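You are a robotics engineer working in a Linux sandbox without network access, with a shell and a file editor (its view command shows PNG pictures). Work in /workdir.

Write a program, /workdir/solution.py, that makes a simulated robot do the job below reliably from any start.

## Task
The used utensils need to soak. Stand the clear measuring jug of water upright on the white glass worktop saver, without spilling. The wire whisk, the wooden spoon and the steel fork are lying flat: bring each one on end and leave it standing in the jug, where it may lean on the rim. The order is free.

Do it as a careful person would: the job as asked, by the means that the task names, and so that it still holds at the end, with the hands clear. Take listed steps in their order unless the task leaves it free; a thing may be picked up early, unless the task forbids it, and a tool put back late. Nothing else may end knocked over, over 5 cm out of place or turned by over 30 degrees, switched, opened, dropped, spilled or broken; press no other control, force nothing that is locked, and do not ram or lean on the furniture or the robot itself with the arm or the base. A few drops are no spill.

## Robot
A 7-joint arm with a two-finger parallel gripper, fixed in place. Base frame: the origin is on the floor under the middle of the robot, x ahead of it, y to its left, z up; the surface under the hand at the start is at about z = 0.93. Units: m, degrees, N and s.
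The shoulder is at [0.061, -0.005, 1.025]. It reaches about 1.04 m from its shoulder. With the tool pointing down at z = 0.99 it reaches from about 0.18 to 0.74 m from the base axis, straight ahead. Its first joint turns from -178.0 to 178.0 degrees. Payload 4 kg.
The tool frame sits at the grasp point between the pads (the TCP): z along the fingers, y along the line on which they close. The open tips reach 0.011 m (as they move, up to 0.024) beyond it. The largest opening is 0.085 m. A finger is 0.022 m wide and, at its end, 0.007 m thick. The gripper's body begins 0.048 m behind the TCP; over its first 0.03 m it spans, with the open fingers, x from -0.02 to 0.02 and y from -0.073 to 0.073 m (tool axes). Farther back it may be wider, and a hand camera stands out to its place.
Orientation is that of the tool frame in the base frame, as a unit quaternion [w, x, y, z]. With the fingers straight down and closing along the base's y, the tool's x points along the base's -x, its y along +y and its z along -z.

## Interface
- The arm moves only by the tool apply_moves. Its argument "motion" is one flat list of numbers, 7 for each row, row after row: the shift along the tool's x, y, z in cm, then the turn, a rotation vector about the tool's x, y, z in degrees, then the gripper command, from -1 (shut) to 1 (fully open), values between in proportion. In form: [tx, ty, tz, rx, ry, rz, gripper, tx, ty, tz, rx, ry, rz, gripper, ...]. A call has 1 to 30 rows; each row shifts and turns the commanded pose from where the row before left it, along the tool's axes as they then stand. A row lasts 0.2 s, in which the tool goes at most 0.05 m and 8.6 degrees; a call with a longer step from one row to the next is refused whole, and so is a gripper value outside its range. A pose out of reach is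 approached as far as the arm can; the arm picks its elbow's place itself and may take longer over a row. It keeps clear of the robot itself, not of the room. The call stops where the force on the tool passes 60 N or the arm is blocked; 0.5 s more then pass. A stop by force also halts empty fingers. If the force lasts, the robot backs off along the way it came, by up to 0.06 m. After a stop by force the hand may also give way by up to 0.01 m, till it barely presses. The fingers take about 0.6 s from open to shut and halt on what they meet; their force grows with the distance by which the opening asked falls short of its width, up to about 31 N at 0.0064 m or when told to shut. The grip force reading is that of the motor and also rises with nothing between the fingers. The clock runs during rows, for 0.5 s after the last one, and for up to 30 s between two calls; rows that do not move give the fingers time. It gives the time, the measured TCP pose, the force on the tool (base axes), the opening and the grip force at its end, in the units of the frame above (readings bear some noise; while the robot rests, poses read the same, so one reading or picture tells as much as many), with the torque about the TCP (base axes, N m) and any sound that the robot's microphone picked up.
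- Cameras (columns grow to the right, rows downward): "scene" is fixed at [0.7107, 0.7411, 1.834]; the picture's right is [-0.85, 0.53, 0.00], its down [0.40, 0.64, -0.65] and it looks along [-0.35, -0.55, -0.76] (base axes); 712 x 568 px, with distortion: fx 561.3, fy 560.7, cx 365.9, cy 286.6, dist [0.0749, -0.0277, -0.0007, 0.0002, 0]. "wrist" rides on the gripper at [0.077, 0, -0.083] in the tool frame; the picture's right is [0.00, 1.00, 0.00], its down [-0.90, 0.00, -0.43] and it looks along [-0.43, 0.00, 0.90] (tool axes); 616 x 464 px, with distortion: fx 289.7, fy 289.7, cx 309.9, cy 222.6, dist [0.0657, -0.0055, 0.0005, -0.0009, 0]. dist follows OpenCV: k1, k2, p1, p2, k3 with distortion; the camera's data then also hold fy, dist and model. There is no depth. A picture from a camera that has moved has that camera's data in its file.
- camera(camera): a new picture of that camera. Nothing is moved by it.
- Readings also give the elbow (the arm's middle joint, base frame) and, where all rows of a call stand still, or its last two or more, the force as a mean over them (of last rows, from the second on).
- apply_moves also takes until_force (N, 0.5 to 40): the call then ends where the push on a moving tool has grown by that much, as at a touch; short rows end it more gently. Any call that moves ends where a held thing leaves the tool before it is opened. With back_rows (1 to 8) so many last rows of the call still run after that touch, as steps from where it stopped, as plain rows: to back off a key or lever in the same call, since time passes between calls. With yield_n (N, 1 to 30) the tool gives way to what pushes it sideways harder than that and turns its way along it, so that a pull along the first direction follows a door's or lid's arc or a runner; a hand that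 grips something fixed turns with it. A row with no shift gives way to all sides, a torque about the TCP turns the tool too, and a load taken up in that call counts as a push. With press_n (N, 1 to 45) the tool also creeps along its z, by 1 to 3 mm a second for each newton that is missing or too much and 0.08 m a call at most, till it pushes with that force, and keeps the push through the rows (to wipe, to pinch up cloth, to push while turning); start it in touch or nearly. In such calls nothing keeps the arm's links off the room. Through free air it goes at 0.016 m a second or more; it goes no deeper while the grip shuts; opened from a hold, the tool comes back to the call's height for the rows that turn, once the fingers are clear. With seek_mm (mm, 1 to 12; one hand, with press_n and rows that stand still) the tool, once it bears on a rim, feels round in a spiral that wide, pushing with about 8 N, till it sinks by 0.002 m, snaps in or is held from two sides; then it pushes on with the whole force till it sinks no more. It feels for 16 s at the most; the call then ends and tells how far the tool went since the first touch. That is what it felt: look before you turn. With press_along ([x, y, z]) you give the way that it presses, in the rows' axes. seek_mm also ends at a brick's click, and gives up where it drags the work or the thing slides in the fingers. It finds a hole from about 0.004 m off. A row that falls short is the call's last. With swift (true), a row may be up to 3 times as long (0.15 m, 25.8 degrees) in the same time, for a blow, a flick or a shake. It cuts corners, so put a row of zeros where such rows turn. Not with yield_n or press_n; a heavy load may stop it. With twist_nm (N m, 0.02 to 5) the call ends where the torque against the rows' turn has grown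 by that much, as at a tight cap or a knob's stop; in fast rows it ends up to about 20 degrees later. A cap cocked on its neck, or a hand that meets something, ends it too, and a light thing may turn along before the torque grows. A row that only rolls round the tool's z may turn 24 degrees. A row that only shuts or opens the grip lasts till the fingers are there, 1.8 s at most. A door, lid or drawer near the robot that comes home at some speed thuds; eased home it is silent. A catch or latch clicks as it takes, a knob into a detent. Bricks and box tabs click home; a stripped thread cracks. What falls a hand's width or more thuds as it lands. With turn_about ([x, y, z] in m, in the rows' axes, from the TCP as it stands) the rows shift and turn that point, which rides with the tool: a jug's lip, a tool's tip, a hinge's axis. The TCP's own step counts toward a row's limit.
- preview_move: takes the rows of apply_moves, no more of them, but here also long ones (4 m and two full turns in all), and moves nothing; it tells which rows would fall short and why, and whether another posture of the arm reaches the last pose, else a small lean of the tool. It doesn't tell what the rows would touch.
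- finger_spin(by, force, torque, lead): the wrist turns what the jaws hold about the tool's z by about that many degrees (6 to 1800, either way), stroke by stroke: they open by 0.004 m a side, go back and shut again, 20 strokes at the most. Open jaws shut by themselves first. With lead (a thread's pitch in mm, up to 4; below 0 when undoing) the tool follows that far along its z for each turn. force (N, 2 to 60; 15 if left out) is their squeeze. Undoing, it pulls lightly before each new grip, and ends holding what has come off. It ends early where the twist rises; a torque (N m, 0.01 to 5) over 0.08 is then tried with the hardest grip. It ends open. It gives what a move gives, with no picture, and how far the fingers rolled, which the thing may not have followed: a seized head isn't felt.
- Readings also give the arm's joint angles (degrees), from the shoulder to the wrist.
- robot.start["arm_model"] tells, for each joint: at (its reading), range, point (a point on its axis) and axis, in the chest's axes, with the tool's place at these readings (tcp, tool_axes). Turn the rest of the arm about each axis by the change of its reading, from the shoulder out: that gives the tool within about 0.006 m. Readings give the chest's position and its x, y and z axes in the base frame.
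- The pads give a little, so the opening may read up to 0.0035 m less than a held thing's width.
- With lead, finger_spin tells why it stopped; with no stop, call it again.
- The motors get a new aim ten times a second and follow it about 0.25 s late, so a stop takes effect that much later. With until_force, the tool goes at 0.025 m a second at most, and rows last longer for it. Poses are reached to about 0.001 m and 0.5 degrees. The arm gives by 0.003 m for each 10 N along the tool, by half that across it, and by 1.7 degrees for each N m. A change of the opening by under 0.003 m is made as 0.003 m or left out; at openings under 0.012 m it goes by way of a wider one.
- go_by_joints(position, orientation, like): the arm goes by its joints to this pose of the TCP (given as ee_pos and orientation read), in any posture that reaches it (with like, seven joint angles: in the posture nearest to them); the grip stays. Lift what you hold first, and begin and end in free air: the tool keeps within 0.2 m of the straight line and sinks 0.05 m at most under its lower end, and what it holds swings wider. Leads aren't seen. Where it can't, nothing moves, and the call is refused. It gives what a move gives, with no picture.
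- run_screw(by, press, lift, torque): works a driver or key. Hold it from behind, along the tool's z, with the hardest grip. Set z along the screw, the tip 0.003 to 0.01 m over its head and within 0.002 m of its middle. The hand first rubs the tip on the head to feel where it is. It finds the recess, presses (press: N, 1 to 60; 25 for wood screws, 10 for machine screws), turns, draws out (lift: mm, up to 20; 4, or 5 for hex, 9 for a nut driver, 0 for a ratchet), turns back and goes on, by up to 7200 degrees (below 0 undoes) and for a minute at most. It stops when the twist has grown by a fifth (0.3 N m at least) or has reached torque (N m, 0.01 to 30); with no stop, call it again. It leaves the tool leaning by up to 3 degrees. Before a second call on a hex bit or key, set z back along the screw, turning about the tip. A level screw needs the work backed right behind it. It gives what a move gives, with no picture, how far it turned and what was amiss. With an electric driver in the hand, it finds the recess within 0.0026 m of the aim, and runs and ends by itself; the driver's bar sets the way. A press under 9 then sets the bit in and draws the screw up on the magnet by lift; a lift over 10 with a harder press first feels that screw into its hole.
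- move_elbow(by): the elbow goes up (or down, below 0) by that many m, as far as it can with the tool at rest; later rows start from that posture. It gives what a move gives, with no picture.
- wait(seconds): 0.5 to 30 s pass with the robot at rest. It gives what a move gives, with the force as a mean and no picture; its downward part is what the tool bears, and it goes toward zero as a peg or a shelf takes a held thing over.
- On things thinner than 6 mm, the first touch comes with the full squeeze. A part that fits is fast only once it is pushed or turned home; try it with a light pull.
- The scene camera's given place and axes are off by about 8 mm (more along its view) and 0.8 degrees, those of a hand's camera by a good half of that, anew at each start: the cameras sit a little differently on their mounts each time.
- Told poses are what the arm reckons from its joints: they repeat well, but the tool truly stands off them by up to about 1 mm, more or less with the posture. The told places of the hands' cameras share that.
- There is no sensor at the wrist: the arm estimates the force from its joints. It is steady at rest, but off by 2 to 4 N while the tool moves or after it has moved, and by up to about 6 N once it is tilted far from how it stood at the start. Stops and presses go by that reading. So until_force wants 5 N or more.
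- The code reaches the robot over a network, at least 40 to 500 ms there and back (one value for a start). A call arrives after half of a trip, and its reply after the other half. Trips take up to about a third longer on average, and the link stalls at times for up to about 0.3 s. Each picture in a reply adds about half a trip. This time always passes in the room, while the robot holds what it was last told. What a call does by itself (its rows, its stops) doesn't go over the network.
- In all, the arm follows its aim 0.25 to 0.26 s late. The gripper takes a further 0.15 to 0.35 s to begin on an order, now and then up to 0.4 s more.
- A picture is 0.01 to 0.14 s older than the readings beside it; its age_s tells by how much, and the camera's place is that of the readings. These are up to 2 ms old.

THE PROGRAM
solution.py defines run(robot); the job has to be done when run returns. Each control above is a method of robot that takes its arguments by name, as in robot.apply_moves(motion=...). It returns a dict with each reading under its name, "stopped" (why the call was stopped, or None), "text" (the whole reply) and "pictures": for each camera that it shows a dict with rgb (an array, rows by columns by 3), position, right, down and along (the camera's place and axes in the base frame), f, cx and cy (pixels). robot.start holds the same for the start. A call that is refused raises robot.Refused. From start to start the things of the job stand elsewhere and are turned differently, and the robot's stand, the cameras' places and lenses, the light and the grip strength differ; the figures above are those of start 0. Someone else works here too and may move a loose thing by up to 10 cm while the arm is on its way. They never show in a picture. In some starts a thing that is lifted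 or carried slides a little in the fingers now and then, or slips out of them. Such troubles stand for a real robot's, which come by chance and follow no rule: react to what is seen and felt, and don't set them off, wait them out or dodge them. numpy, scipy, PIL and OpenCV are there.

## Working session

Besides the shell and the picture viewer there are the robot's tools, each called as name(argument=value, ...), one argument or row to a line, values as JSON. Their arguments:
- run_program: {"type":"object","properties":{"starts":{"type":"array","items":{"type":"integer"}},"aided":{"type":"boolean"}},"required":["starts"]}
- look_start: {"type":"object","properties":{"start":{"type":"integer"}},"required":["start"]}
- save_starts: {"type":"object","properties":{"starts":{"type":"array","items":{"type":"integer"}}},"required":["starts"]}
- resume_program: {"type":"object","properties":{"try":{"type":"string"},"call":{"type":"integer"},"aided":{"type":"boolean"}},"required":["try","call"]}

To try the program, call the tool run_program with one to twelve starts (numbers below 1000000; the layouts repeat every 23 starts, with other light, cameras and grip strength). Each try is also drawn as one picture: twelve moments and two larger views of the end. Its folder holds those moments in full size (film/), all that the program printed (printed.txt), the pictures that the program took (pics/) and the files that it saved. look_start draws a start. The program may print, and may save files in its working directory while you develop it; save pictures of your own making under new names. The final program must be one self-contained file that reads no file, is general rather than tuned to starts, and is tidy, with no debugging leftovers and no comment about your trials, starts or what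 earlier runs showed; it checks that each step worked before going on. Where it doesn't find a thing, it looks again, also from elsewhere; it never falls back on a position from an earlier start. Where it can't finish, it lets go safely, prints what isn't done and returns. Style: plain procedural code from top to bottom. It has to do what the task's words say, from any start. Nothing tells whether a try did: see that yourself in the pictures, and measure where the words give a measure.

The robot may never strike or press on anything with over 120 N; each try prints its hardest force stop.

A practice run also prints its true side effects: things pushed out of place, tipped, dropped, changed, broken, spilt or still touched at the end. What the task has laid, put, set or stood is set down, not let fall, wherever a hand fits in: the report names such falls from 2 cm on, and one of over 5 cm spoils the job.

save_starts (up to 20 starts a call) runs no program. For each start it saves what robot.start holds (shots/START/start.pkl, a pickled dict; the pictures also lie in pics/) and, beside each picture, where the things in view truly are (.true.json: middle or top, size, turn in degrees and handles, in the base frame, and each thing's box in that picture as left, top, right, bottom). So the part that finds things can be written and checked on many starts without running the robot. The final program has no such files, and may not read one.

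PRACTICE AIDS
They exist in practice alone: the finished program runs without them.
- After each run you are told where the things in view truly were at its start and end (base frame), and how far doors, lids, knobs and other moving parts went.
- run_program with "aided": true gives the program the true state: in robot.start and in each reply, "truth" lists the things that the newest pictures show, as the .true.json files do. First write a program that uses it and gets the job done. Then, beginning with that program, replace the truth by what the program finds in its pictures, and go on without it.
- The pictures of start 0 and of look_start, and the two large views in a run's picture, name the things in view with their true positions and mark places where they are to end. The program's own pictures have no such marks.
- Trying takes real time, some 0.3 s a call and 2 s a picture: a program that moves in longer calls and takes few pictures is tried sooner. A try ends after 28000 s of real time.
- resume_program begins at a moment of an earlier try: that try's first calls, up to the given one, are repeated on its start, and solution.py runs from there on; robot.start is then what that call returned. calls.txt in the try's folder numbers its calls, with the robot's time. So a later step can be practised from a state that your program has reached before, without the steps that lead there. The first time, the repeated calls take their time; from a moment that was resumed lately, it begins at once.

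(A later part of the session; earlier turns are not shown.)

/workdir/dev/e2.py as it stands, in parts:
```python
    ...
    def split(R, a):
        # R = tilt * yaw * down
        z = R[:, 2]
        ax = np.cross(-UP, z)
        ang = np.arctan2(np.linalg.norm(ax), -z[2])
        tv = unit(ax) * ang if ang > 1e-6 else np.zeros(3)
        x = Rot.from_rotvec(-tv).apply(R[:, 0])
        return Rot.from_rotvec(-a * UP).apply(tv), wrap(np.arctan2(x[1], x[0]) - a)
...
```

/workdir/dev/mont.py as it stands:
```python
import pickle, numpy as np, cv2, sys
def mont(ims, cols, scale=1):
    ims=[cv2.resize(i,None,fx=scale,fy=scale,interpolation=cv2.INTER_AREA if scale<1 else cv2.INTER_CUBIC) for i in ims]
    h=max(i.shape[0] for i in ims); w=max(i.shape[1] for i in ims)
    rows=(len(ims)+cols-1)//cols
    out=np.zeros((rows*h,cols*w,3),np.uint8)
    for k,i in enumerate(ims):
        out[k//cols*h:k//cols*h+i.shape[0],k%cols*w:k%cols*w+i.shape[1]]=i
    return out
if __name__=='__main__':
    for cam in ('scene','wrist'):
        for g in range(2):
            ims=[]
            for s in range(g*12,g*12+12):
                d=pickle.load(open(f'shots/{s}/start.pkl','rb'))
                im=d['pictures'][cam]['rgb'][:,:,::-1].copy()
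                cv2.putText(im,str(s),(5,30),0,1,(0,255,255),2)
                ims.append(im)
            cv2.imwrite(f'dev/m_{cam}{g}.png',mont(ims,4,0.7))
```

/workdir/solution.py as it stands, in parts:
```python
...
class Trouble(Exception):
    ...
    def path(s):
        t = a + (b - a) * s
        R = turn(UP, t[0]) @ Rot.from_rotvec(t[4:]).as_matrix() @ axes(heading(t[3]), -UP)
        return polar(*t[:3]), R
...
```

run_program(
  starts=[141,142,143,144,145,146,147,148,149,150,151,152],
)

```text
start 141: the program ran to its end; ended at 406 s after 175 calls; force stops 0; side effects: none; picture: runs/046_start141/film.png
truly, at the start (base frame, m): measuring jug middle [0.445, -0.134, 1.002], turned -30.0 degrees; glass worktop saver middle [0.718, -0.225, 0.933], turned -179.0 degrees; whisk middle [0.454, 0.059, 0.957], turned -175.0 degrees; wooden spoon middle [0.478, 0.19, 0.938], turned 163.0 degrees; fork middle [0.362, 0.401, 0.935], turned 52.0 degrees
truly, at the end (base frame, m): measuring jug middle [0.716, -0.212, 1.009], turned 35.0 degrees; glass worktop saver middle [0.718, -0.225, 0.933], turned -179.0 degrees; whisk middle [0.729, -0.2, 1.065], turned -140.0 degrees; wooden spoon middle [0.749, -0.244, 1.088], turned 150.0 degrees; fork middle [0.695, -0.173, 1.035], turned -79.0 degrees
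truly, parts that move: upper microwave door turns from 0 (shut) to 100 (open) degrees: 0 at the start, 0 to 0 on the way, 0 at the end; lower microwave door turns from 0 (shut) to 100 (open) degrees: 0 at the start, 0 to 0 on the way, 0 at the end; lower microwave power dial turns from 0 (shut) to 180 (open) degrees: 180 at the start, 180 to 180 on the way, 180 at the end; blind slat turns from -2 (shut) to 62 (open) degrees: 0 at the start, 0 to 0 on the way, 0 at the end; blind slat turns from -2 (shut) to 62 (open) degrees: 0 at the start, 0 to 0 on the way, 0 at the end; blind slat turns from -2 (shut) to 62 (open) degrees: 0 at the start, 0 to 0 on the way, 0 at the end; blind slat turns from -2 (shut) to 62 (open) degrees: 0 at the start, 0 to 0 on the way, 0 at the end; blind slat turns from -2 (shut) to 62 (open) degrees: 0 at the start, 0 to 0 on the way, 0 at the end
Done: the jug is on the saver with all three utensils in it.

start 142: the program ran to its end; ended at 510 s after 230 calls; force stops 0; side effects: none; picture: runs/046_start142/film.png
truly, at the start (base frame, m): measuring jug middle [0.443, -0.075, 1.002], turned 93.0 degrees; glass worktop saver middle [0.768, -0.225, 0.933], turned -179.0 degrees; whisk middle [0.598, 0.175, 0.957], turned 14.0 degrees; wooden spoon middle [0.496, 0.326, 0.938], turned -164.0 degrees; fork middle [0.416, 0.497, 0.935], turned 55.0 degrees
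truly, at the end (base frame, m): measuring jug middle [0.721, -0.197, 1.009], turned 37.0 degrees; glass worktop saver middle [0.768, -0.225, 0.933], turned -179.0 degrees; whisk middle [0.733, -0.184, 1.065], turned -138.0 degrees; wooden spoon middle [0.754, -0.231, 1.088], turned 148.0 degrees; fork middle [0.701, -0.16, 1.035], turned -78.0 degrees
truly, parts that move: upper microwave door turns from 0 (shut) to 100 (open) degrees: 0 at the start, 0 to 0 on the way, 0 at the end; lower microwave door turns from 0 (shut) to 100 (open) degrees: 0 at the start, 0 to 0 on the way, 0 at the end; lower microwave power dial turns from 0 (shut) to 180 (open) degrees: 180 at the start, 180 to 180 on the way, 180 at the end; blind slat turns from -2 (shut) to 62 (open) degrees: 0 at the start, 0 to 0 on the way, 0 at the end; blind slat turns from -2 (shut) to 62 (open) degrees: 0 at the start, 0 to 0 on the way, 0 at the end; blind slat turns from -2 (shut) to 62 (open) degrees: 0 at the start, 0 to 0 on the way, 0 at the end; blind slat turns from -2 (shut) to 62 (open) degrees: 0 at the start, 0 to 0 on the way, 0 at the end; blind slat turns from -2 (shut) to 62 (open) degrees: 0 at the start, 0 to 0 on the way, 0 at the end
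The whisk slipped out of the fingers.
The whisk slipped out of the fingers.
Done: the jug is on the saver with all three utensils in it.

start 143: the program ran to its end; ended at 461 s after 201 calls; force stops 0; side effects: none; picture: runs/046_start143/film.png
truly, at the start (base frame, m): measuring jug middle [0.352, -0.207, 1.002], turned 108.0 degrees; glass worktop saver middle [0.718, -0.175, 0.933], turned -179.0 degrees; whisk middle [0.416, 0.179, 0.957], turned 159.0 degrees; wooden spoon middle [0.509, 0.317, 0.938], turned -177.0 degrees; fork middle [0.506, 0.5, 0.935], turned -106.0 degrees
truly, at the end (base frame, m): measuring jug middle [0.73, -0.164, 1.009], turned 38.0 degrees; glass worktop saver middle [0.718, -0.175, 0.933], turned -179.0 degrees; whisk middle [0.74, -0.148, 1.065], turned -134.0 degrees; wooden spoon middle [0.765, -0.193, 1.088], turned 151.0 degrees; fork middle [0.707, -0.126, 1.035], turned -75.0 degrees
truly, parts that move: upper microwave door turns from 0 (shut) to 100 (open) degrees: 0 at the start, 0 to 0 on the way, 0 at the end; lower microwave door turns from 0 (shut) to 100 (open) degrees: 0 at the start, 0 to 0 on the way, 0 at the end; lower microwave power dial turns from 0 (shut) to 180 (open) degrees: 180 at the start, 180 to 180 on the way, 180 at the end; lower microwave timer dial turns from 0 (shut) to 300 (open) degrees: 0 at the start, 0 to 0 on the way, 0 at the end; blind slat turns from -2 (shut) to 62 (open) degrees: 0 at the start, 0 to 0 on the way, 0 at the end; blind slat turns from -2 (shut) to 62 (open) degrees: 0 at the start, 0 to 0 on the way, 0 at the end; blind slat turns from -2 (shut) to 62 (open) degrees: 0 at the start, 0 to 0 on the way, 0 at the end; blind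 slat turns from -2 (shut) to 62 (open) degrees: 0 at the start, 0 to 0 on the way, 0 at the end
Done: the jug is on the saver with all three utensils in it.

start 144: the program ran to its end; ended at 481 s after 204 calls; force stops 0; side effects: none; picture: runs/046_start144/film.png
truly, at the start (base frame, m): measuring jug middle [0.431, -0.111, 1.002], turned -131.0 degrees; glass worktop saver middle [0.751, -0.198, 0.933], turned 0.0 degrees; whisk middle [0.431, 0.14, 0.957], turned -164.0 degrees; wooden spoon middle [0.604, 0.286, 0.938], turned 178.0 degrees; fork middle [0.577, 0.415, 0.935], turned -136.0 degrees
truly, at the end (base frame, m): measuring jug middle [0.726, -0.179, 1.009], turned 38.0 degrees; glass worktop saver middle [0.751, -0.198, 0.933], turned 0.0 degrees; whisk middle [0.736, -0.163, 1.065], turned -135.0 degrees; wooden spoon middle [0.76, -0.21, 1.087], turned 152.0 degrees; fork middle [0.7, -0.14, 1.035], turned -76.0 degrees
truly, parts that move: upper microwave door turns from 0 (shut) to 100 (open) degrees: 0 at the start, 0 to 0 on the way, 0 at the end; lower microwave door turns from 0 (shut) to 100 (open) degrees: 0 at the start, 0 to 0 on the way, 0 at the end; lower microwave power dial turns from 0 (shut) to 180 (open) degrees: 180 at the start, 180 to 180 on the way, 180 at the end; blind slat turns from -2 (shut) to 62 (open) degrees: 0 at the start, 0 to 0 on the way, 0 at the end; blind slat turns from -2 (shut) to 62 (open) degrees: 0 at the start, 0 to 0 on the way, 0 at the end; blind slat turns from -2 (shut) to 62 (open) degrees: 0 at the start, 0 to 0 on the way, 0 at the end; blind slat turns from -2 (shut) to 62 (open) degrees: 0 at the start, 0 to 0 on the way, 0 at the end; blind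 slat turns from -2 (shut) to 62 (open) degrees: 0 at the start, 0 to 0 on the way, 0 at the end
Done: the jug is on the saver with all three utensils in it.

start 145: the program ran to its end; ended at 408 s after 177 calls; force stops 0; side effects: none; picture: runs/046_start145/film.png
truly, at the start (base frame, m): measuring jug middle [0.31, -0.082, 1.002], turned 172.0 degrees; glass worktop saver middle [0.65, -0.158, 0.933], turned -7.0 degrees; whisk middle [0.45, 0.15, 0.957], turned 180.0 degrees; wooden spoon middle [0.349, 0.297, 0.938], turned -162.0 degrees; fork middle [0.26, 0.491, 0.935], turned -74.0 degrees
truly, at the end (base frame, m): measuring jug middle [0.662, -0.146, 1.009], turned 39.0 degrees; glass worktop saver middle [0.65, -0.158, 0.933], turned -7.0 degrees; whisk middle [0.673, -0.13, 1.065], turned -134.0 degrees; wooden spoon middle [0.697, -0.176, 1.088], turned 154.0 degrees; fork middle [0.639, -0.107, 1.035], turned -74.0 degrees
truly, parts that move: upper microwave door turns from 0 (shut) to 100 (open) degrees: 0 at the start, 0 to 0 on the way, 0 at the end; lower microwave door turns from 0 (shut) to 100 (open) degrees: 0 at the start, 0 to 0 on the way, 0 at the end; lower microwave power dial turns from 0 (shut) to 180 (open) degrees: 180 at the start, 180 to 180 on the way, 180 at the end; blind slat turns from -2 (shut) to 62 (open) degrees: 0 at the start, 0 to 0 on the way, 0 at the end; blind slat turns from -2 (shut) to 62 (open) degrees: 0 at the start, 0 to 0 on the way, 0 at the end; blind slat turns from -2 (shut) to 62 (open) degrees: 0 at the start, 0 to 0 on the way, 0 at the end; blind slat turns from -2 (shut) to 62 (open) degrees: 0 at the start, 0 to 0 on the way, 0 at the end; blind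 slat turns from -2 (shut) to 62 (open) degrees: 0 at the start, 0 to 0 on the way, 0 at the end
Done: the jug is on the saver with all three utensils in it.

start 146: the program ran to its end; ended at 495 s after 241 calls; force stops 0; side effects: none; picture: runs/046_start146/film.png
truly, at the start (base frame, m): measuring jug middle [0.434, -0.092, 1.002], turned -45.0 degrees; glass worktop saver middle [0.718, -0.125, 0.933], turned -179.0 degrees; whisk middle [0.482, 0.236, 0.957], turned -48.0 degrees; wooden spoon middle [0.499, 0.413, 0.938], turned -175.0 degrees; fork middle [0.387, 0.551, 0.935], turned -153.0 degrees
truly, at the end (base frame, m): measuring jug middle [0.731, -0.118, 1.009], turned 44.0 degrees; glass worktop saver middle [0.718, -0.125, 0.933], turned -179.0 degrees; whisk middle [0.739, -0.1, 1.064], turned -127.0 degrees; wooden spoon middle [0.767, -0.148, 1.088], turned 157.0 degrees; fork middle [0.707, -0.082, 1.035], turned -72.0 degrees
truly, parts that move: upper microwave door turns from 0 (shut) to 100 (open) degrees: 0 at the start, 0 to 0 on the way, 0 at the end; lower microwave door turns from 0 (shut) to 100 (open) degrees: 0 at the start, 0 to 0 on the way, 0 at the end; lower microwave power dial turns from 0 (shut) to 180 (open) degrees: 180 at the start, 180 to 180 on the way, 180 at the end; lower microwave timer dial turns from 0 (shut) to 300 (open) degrees: 0 at the start, 0 to 0 on the way, 0 at the end; blind slat turns from -2 (shut) to 62 (open) degrees: 0 at the start, 0 to 0 on the way, 0 at the end; blind slat turns from -2 (shut) to 62 (open) degrees: 0 at the start, 0 to 0 on the way, 0 at the end; blind slat turns from -2 (shut) to 62 (open) degrees: 0 at the start, 0 to 0 on the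 way, 0 at the end; blind slat turns from -2 (shut) to 62 (open) degrees: 0 at the start, 0 to 0 on the way, 0 at the end
The spoon could not be gripped where seen.
Done: the jug is on the saver with all three utensils in it.

start 147: the program ran to its end; ended at 517 s after 200 calls; force stops 0; side effects: none; picture: runs/046_start147/film.png
truly, at the start (base frame, m): measuring jug middle [0.359, -0.275, 1.002], turned 10.0 degrees; glass worktop saver middle [0.668, -0.225, 0.933], turned -179.0 degrees; whisk middle [0.42, 0.121, 0.957], turned 2.0 degrees; wooden spoon middle [0.457, 0.319, 0.938], turned -132.0 degrees; fork middle [0.513, 0.479, 0.935], turned -178.0 degrees; upper microwave door middle [0.514, -0.566, 1.314], turned to 0.0 degrees (shut 0.0, open 100.0); lower microwave door middle [0.475, -0.564, 1.062], turned to 0.0 degrees (shut 0.0, open 100.0); upper microwave timer dial middle [0.309, -0.666, 1.28], turned to 0.0 degrees (shut 0.0, open 300.0)
truly, at the end (base frame, m): measuring jug middle [0.681, -0.22, 1.009], turned 33.0 degrees; glass worktop saver middle [0.668, -0.225, 0.933], turned -179.0 degrees; whisk middle [0.693, -0.205, 1.065], turned -140.0 degrees; wooden spoon middle [0.712, -0.254, 1.088], turned 148.0 degrees; fork middle [0.663, -0.179, 1.035], turned -81.0 degrees
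truly, parts that move: upper microwave door turns from 0 (shut) to 100 (open) degrees: 0 at the start, 0 to 0 on the way, 0 at the end; lower microwave door turns from 0 (shut) to 100 (open) degrees: 0 at the start, 0 to 0 on the way, 0 at the end; upper microwave timer dial turns from 0 (shut) to 300 (open) degrees: 0 at the start, 0 to 0 on the way, 0 at the end; lower microwave power dial turns from 0 (shut) to 180 (open) degrees: 180 at the start, 180 to 180 on the way, 180 at the end; lower microwave timer dial turns from 0 (shut) to 300 (open) degrees: 0 at the start, 0 to 0 on the way, 0 at the end; blind slat turns from -2 (shut) to 62 (open) degrees: 0 at the start, 0 to 0 on the way, 0 at the end; blind slat turns from -2 (shut) to 62 (open) degrees: 0 at the start, 0 to 0 on the way, 0 at the end; blind slat turns from -2 (shut) to 62 (open) degrees: 0 at the start, 0 to 0 on the way, 0 at the end
Done: the jug is on the saver with all three utensils in it.

start 148: the program ran to its end; ended at 603 s after 288 calls; force stops 0; side effects: none; picture: runs/046_start148/film.png
truly, at the start (base frame, m): measuring jug middle [0.315, 0.031, 1.002], turned -90.0 degrees; glass worktop saver middle [0.641, -0.133, 0.933], turned -177.0 degrees; whisk middle [0.466, 0.219, 0.957], turned 8.0 degrees; wooden spoon middle [0.535, 0.336, 0.938], turned -175.0 degrees; fork middle [0.491, 0.515, 0.935], turned 146.0 degrees
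truly, at the end (base frame, m): measuring jug middle [0.652, -0.124, 1.009], turned 41.0 degrees; glass worktop saver middle [0.641, -0.133, 0.933], turned -177.0 degrees; whisk middle [0.664, -0.11, 1.065], turned -134.0 degrees; wooden spoon middle [0.686, -0.157, 1.086], turned 156.0 degrees; fork middle [0.628, -0.086, 1.035], turned -74.0 degrees
truly, parts that move: upper microwave door turns from 0 (shut) to 100 (open) degrees: 0 at the start, 0 to 0 on the way, 0 at the end; lower microwave door turns from 0 (shut) to 100 (open) degrees: 0 at the start, 0 to 0 on the way, 0 at the end; lower microwave power dial turns from 0 (shut) to 180 (open) degrees: 180 at the start, 180 to 180 on the way, 180 at the end; lower microwave timer dial turns from 0 (shut) to 300 (open) degrees: 0 at the start, 0 to 0 on the way, 0 at the end; blind slat turns from -2 (shut) to 62 (open) degrees: 0 at the start, 0 to 0 on the way, 0 at the end; blind slat turns from -2 (shut) to 62 (open) degrees: 0 at the start, 0 to 0 on the way, 0 at the end; blind slat turns from -2 (shut) to 62 (open) degrees: 0 at the start, 0 to 0 on the way, 0 at the end; blind slat turns from -2 (shut) to 62 (open) degrees: 0 at the start, 0 to 0 on the way, 0 at the end
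The jug slid or caught on the way.
The spoon is laid down for a new grip.
The spoon could not be gripped where seen.
Done: the jug is on the saver with all three utensils in it.

start 149: the program ran to its end; ended at 426 s after 176 calls; force stops 0; side effects: none; picture: runs/046_start149/film.png
truly, at the start (base frame, m): measuring jug middle [0.416, -0.139, 1.002], turned -71.0 degrees; glass worktop saver middle [0.718, -0.225, 0.933], turned -179.0 degrees; whisk middle [0.449, 0.079, 0.957], turned -178.0 degrees; wooden spoon middle [0.508, 0.265, 0.938], turned -14.0 degrees; fork middle [0.384, 0.575, 0.935], turned 2.0 degrees
truly, at the end (base frame, m): measuring jug middle [0.716, -0.214, 1.009], turned 35.0 degrees; glass worktop saver middle [0.718, -0.225, 0.933], turned -179.0 degrees; whisk middle [0.728, -0.199, 1.065], turned -138.0 degrees; wooden spoon middle [0.748, -0.248, 1.088], turned 150.0 degrees; fork middle [0.695, -0.174, 1.035], turned -79.0 degrees
truly, parts that move: upper microwave door turns from 0 (shut) to 100 (open) degrees: 0 at the start, 0 to 0 on the way, 0 at the end; upper microwave timer dial turns from 0 (shut) to 300 (open) degrees: 0 at the start, 0 to 0 on the way, 0 at the end; lower microwave door turns from 0 (shut) to 100 (open) degrees: 0 at the start, 0 to 0 on the way, 0 at the end; lower microwave power dial turns from 0 (shut) to 180 (open) degrees: 180 at the start, 180 to 180 on the way, 180 at the end; blind slat turns from -2 (shut) to 62 (open) degrees: 0 at the start, 0 to 0 on the way, 0 at the end; blind slat turns from -2 (shut) to 62 (open) degrees: 0 at the start, 0 to 0 on the way, 0 at the end; blind slat turns from -2 (shut) to 62 (open) degrees: 0 at the start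, 0 to 0 on the way, 0 at the end; blind slat turns from -2 (shut) to 62 (open) degrees: 0 at the start, 0 to 0 on the way, 0 at the end
Done: the jug is on the saver with all three utensils in it.

start 150: the program ran to its end; ended at 585 s after 248 calls; force stops 0; side effects: none; picture: runs/046_start150/film.png
truly, at the start (base frame, m): measuring jug middle [0.392, -0.059, 1.002], turned -43.0 degrees; glass worktop saver middle [0.718, -0.175, 0.933], turned -179.0 degrees; whisk middle [0.556, 0.216, 0.957], turned -3.0 degrees; wooden spoon middle [0.415, 0.341, 0.938], turned -160.0 degrees; fork middle [0.453, 0.482, 0.935], turned -20.0 degrees
truly, at the end (base frame, m): measuring jug middle [0.728, -0.168, 1.009], turned 39.0 degrees; glass worktop saver middle [0.718, -0.175, 0.933], turned -179.0 degrees; whisk middle [0.739, -0.153, 1.065], turned -135.0 degrees; wooden spoon middle [0.763, -0.199, 1.09], turned 156.0 degrees; fork middle [0.706, -0.13, 1.035], turned -75.0 degrees
truly, parts that move: upper microwave door turns from 0 (shut) to 100 (open) degrees: 0 at the start, 0 to 0 on the way, 0 at the end; lower microwave door turns from 0 (shut) to 100 (open) degrees: 0 at the start, 0 to 0 on the way, 0 at the end; lower microwave power dial turns from 0 (shut) to 180 (open) degrees: 180 at the start, 180 to 180 on the way, 180 at the end; lower microwave timer dial turns from 0 (shut) to 300 (open) degrees: 0 at the start, 0 to 0 on the way, 0 at the end; blind slat turns from -2 (shut) to 62 (open) degrees: 0 at the start, 0 to 0 on the way, 0 at the end; blind slat turns from -2 (shut) to 62 (open) degrees: 0 at the start, 0 to 0 on the way, 0 at the end; blind slat turns from -2 (shut) to 62 (open)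 degrees: 0 at the start, 0 to 0 on the way, 0 at the end; blind slat turns from -2 (shut) to 62 (open) degrees: 0 at the start, 0 to 0 on the way, 0 at the end
The spoon slipped out of the fingers.
The fork slipped out of the fingers.
The fork could not be gripped where seen.
Done: the jug is on the saver with all three utensils in it.

start 151: the program ran to its end; ended at 468 s after 192 calls; force stops 0; side effects: none; picture: runs/046_start151/film.png
truly, at the start (base frame, m): measuring jug middle [0.337, -0.105, 1.002], turned 125.0 degrees; glass worktop saver middle [0.718, -0.175, 0.933], turned -179.0 degrees; whisk middle [0.433, 0.156, 0.957], turned 17.0 degrees; wooden spoon middle [0.379, 0.332, 0.938], turned -9.0 degrees; fork middle [0.477, 0.461, 0.935], turned -22.0 degrees
truly, at the end (base frame, m): measuring jug middle [0.728, -0.166, 1.009], turned 38.0 degrees; glass worktop saver middle [0.718, -0.175, 0.933], turned -179.0 degrees; whisk middle [0.738, -0.149, 1.064], turned -132.0 degrees; wooden spoon middle [0.763, -0.197, 1.088], turned 154.0 degrees; fork middle [0.704, -0.127, 1.035], turned -75.0 degrees
truly, parts that move: upper microwave door turns from 0 (shut) to 100 (open) degrees: 0 at the start, 0 to 0 on the way, 0 at the end; lower microwave door turns from 0 (shut) to 100 (open) degrees: 0 at the start, 0 to 0 on the way, 0 at the end; lower microwave power dial turns from 0 (shut) to 180 (open) degrees: 180 at the start, 180 to 180 on the way, 180 at the end; lower microwave timer dial turns from 0 (shut) to 300 (open) degrees: 0 at the start, 0 to 0 on the way, 0 at the end; blind slat turns from -2 (shut) to 62 (open) degrees: 0 at the start, 0 to 0 on the way, 0 at the end; blind slat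 turns from -2 (shut) to 62 (open) degrees: 0 at the start, 0 to 0 on the way, 0 at the end; blind slat turns from -2 (shut) to 62 (open) degrees: 0 at the start, 0 to 0 on the way, 0 at the end; blind slat turns from -2 (shut) to 62 (open) degrees: 0 at the start, 0 to 0 on the way, 0 at the end
The fork could not be gripped where seen.
Done: the jug is on the saver with all three utensils in it.

start 152: the program ran to its end; ended at 515 s after 243 calls; force stops 0; side effects: none; picture: runs/046_start152/film.png
truly, at the start (base frame, m): measuring jug middle [0.424, -0.161, 1.002], turned -17.0 degrees; glass worktop saver middle [0.768, -0.175, 0.933], turned -179.0 degrees; whisk middle [0.561, 0.13, 0.957], turned 19.0 degrees; wooden spoon middle [0.49, 0.323, 0.938], turned -4.0 degrees; fork middle [0.571, 0.467, 0.935], turned -113.0 degrees
truly, at the end (base frame, m): measuring jug middle [0.731, -0.156, 1.009], turned 40.0 degrees; glass worktop saver middle [0.768, -0.175, 0.933], turned -179.0 degrees; whisk middle [0.743, -0.142, 1.065], turned -135.0 degrees; wooden spoon middle [0.766, -0.189, 1.089], turned 154.0 degrees; fork middle [0.709, -0.124, 1.033], turned -75.0 degrees
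truly, parts that move: upper microwave timer dial turns from 0 (shut) to 300 (open) degrees: 0 at the start, 0 to 0 on the way, 0 at the end; upper microwave power dial turns from 0 (shut) to 180 (open) degrees: 180 at the start, 180 to 180 on the way, 180 at the end; upper microwave door turns from 0 (shut) to 100 (open) degrees: 0 at the start, 0 to 0 on the way, 0 at the end; lower microwave door turns from 0 (shut) to 100 (open) degrees: 0 at the start, 0 to 0 on the way, 0 at the end; lower microwave power dial turns from 0 (shut) to 180 (open) degrees: 180 at the start, 180 to 180 on the way, 180 at the end; lower microwave timer dial turns from 0 (shut) to 300 (open) degrees: 0 at the start, 0 to 0 on the way, 0 at the end; blind slat turns from -2 (shut) to 62 (open) degrees: 0 at the start, 0 to 0 on the way, 0 at the end; blind slat turns from -2 (shut) to 62 (open) degrees: 0 at the start, 0 to 0 on the way, 0 at the end
The spoon could not be gripped where seen.
The fork slipped out of the fingers.
Done: the jug is on the saver with all three utensils in it.
```

```bash
cd /workdir; ls runs/046_start141/pics | tail -4; python3 - <<'E'
import glob,cv2,sys; sys.path.insert(0,'dev')
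from mont import mont
ims=[]
for s in range(141,153):
    f=sorted(glob.glob(f'runs/046_start{s}/pics/*wrist*.png'),key=lambda x:int(x.split('/')[-1].split('_')[0]))[-1]
    im=cv2.imread(f)[:330,110:510].copy(); cv2.putText(im,str(s),(5,28),0,.9,(0,255,255),2); ims.append(im)
cv2.imwrite('dev/a.png',mont(ims,4))
E
cmp solution.py dev/final_v2.py && echo same; grep -h . runs/046_*/printed.txt | sort | uniq -c
```

```text
204_wrist.json
204_wrist.png
207_wrist.json
207_wrist.png
same
     12 Done: the jug is on the saver with all three utensils in it.
      2 The fork could not be gripped where seen.
      2 The fork slipped out of the fingers.
      1 The jug slid or caught on the way.
      3 The spoon could not be gripped where seen.
      1 The spoon is laid down for a new grip.
      1 The spoon slipped out of the fingers.
      2 The whisk slipped out of the fingers.
```

View /workdir/dev/a.png

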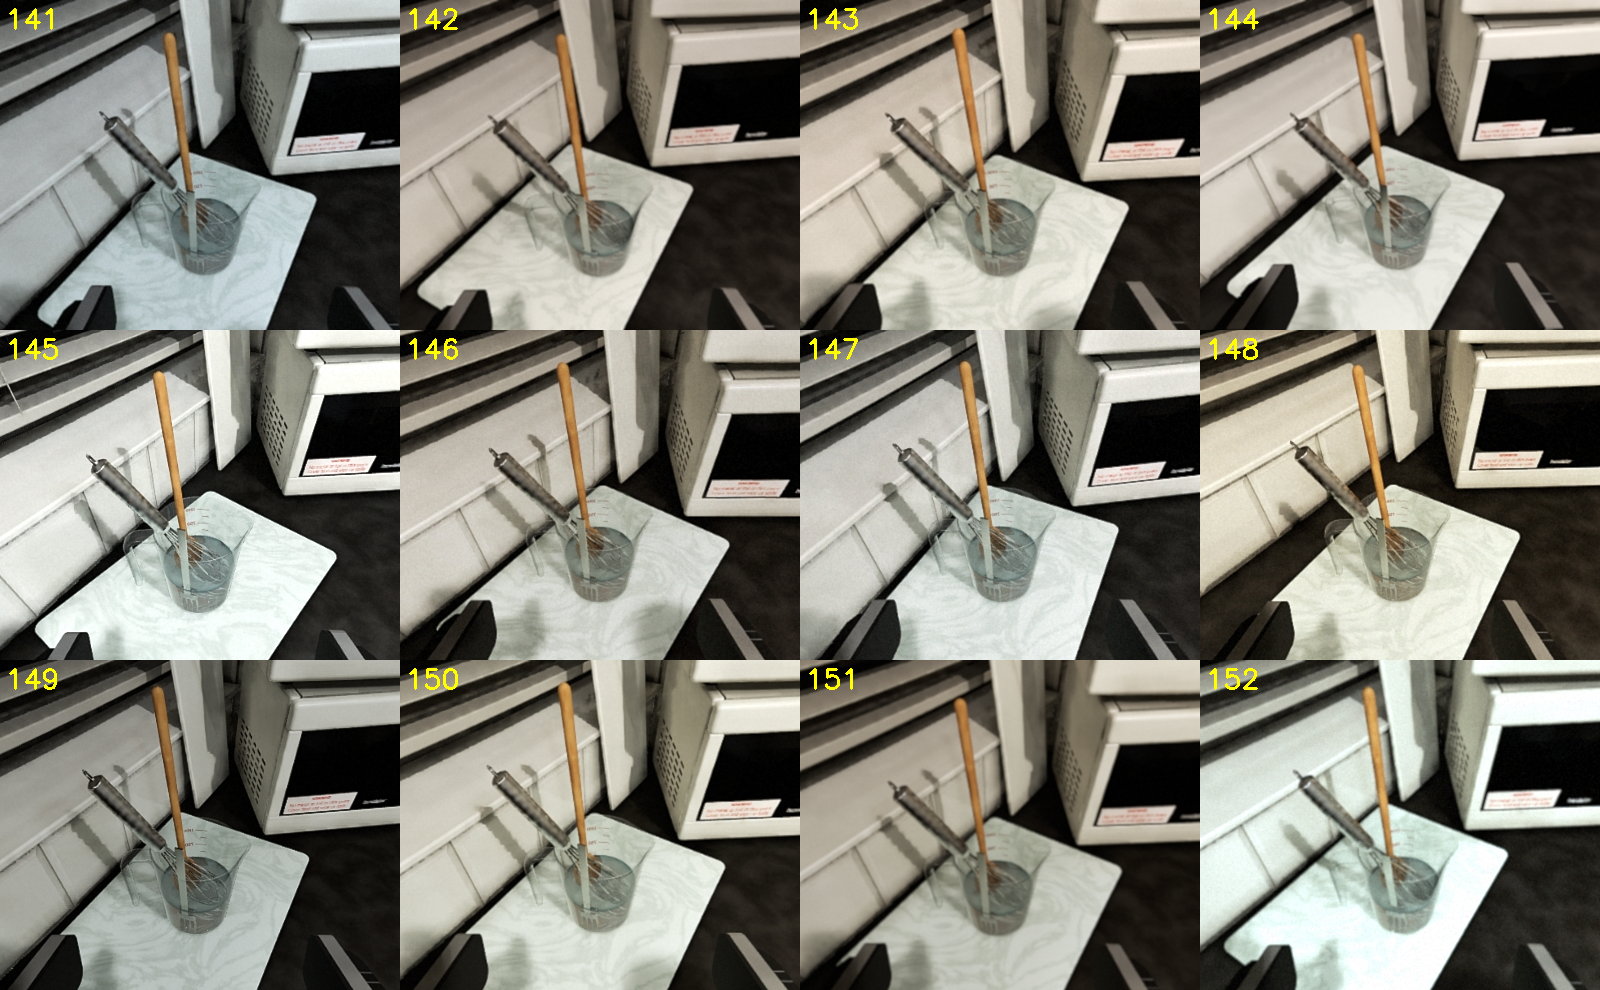

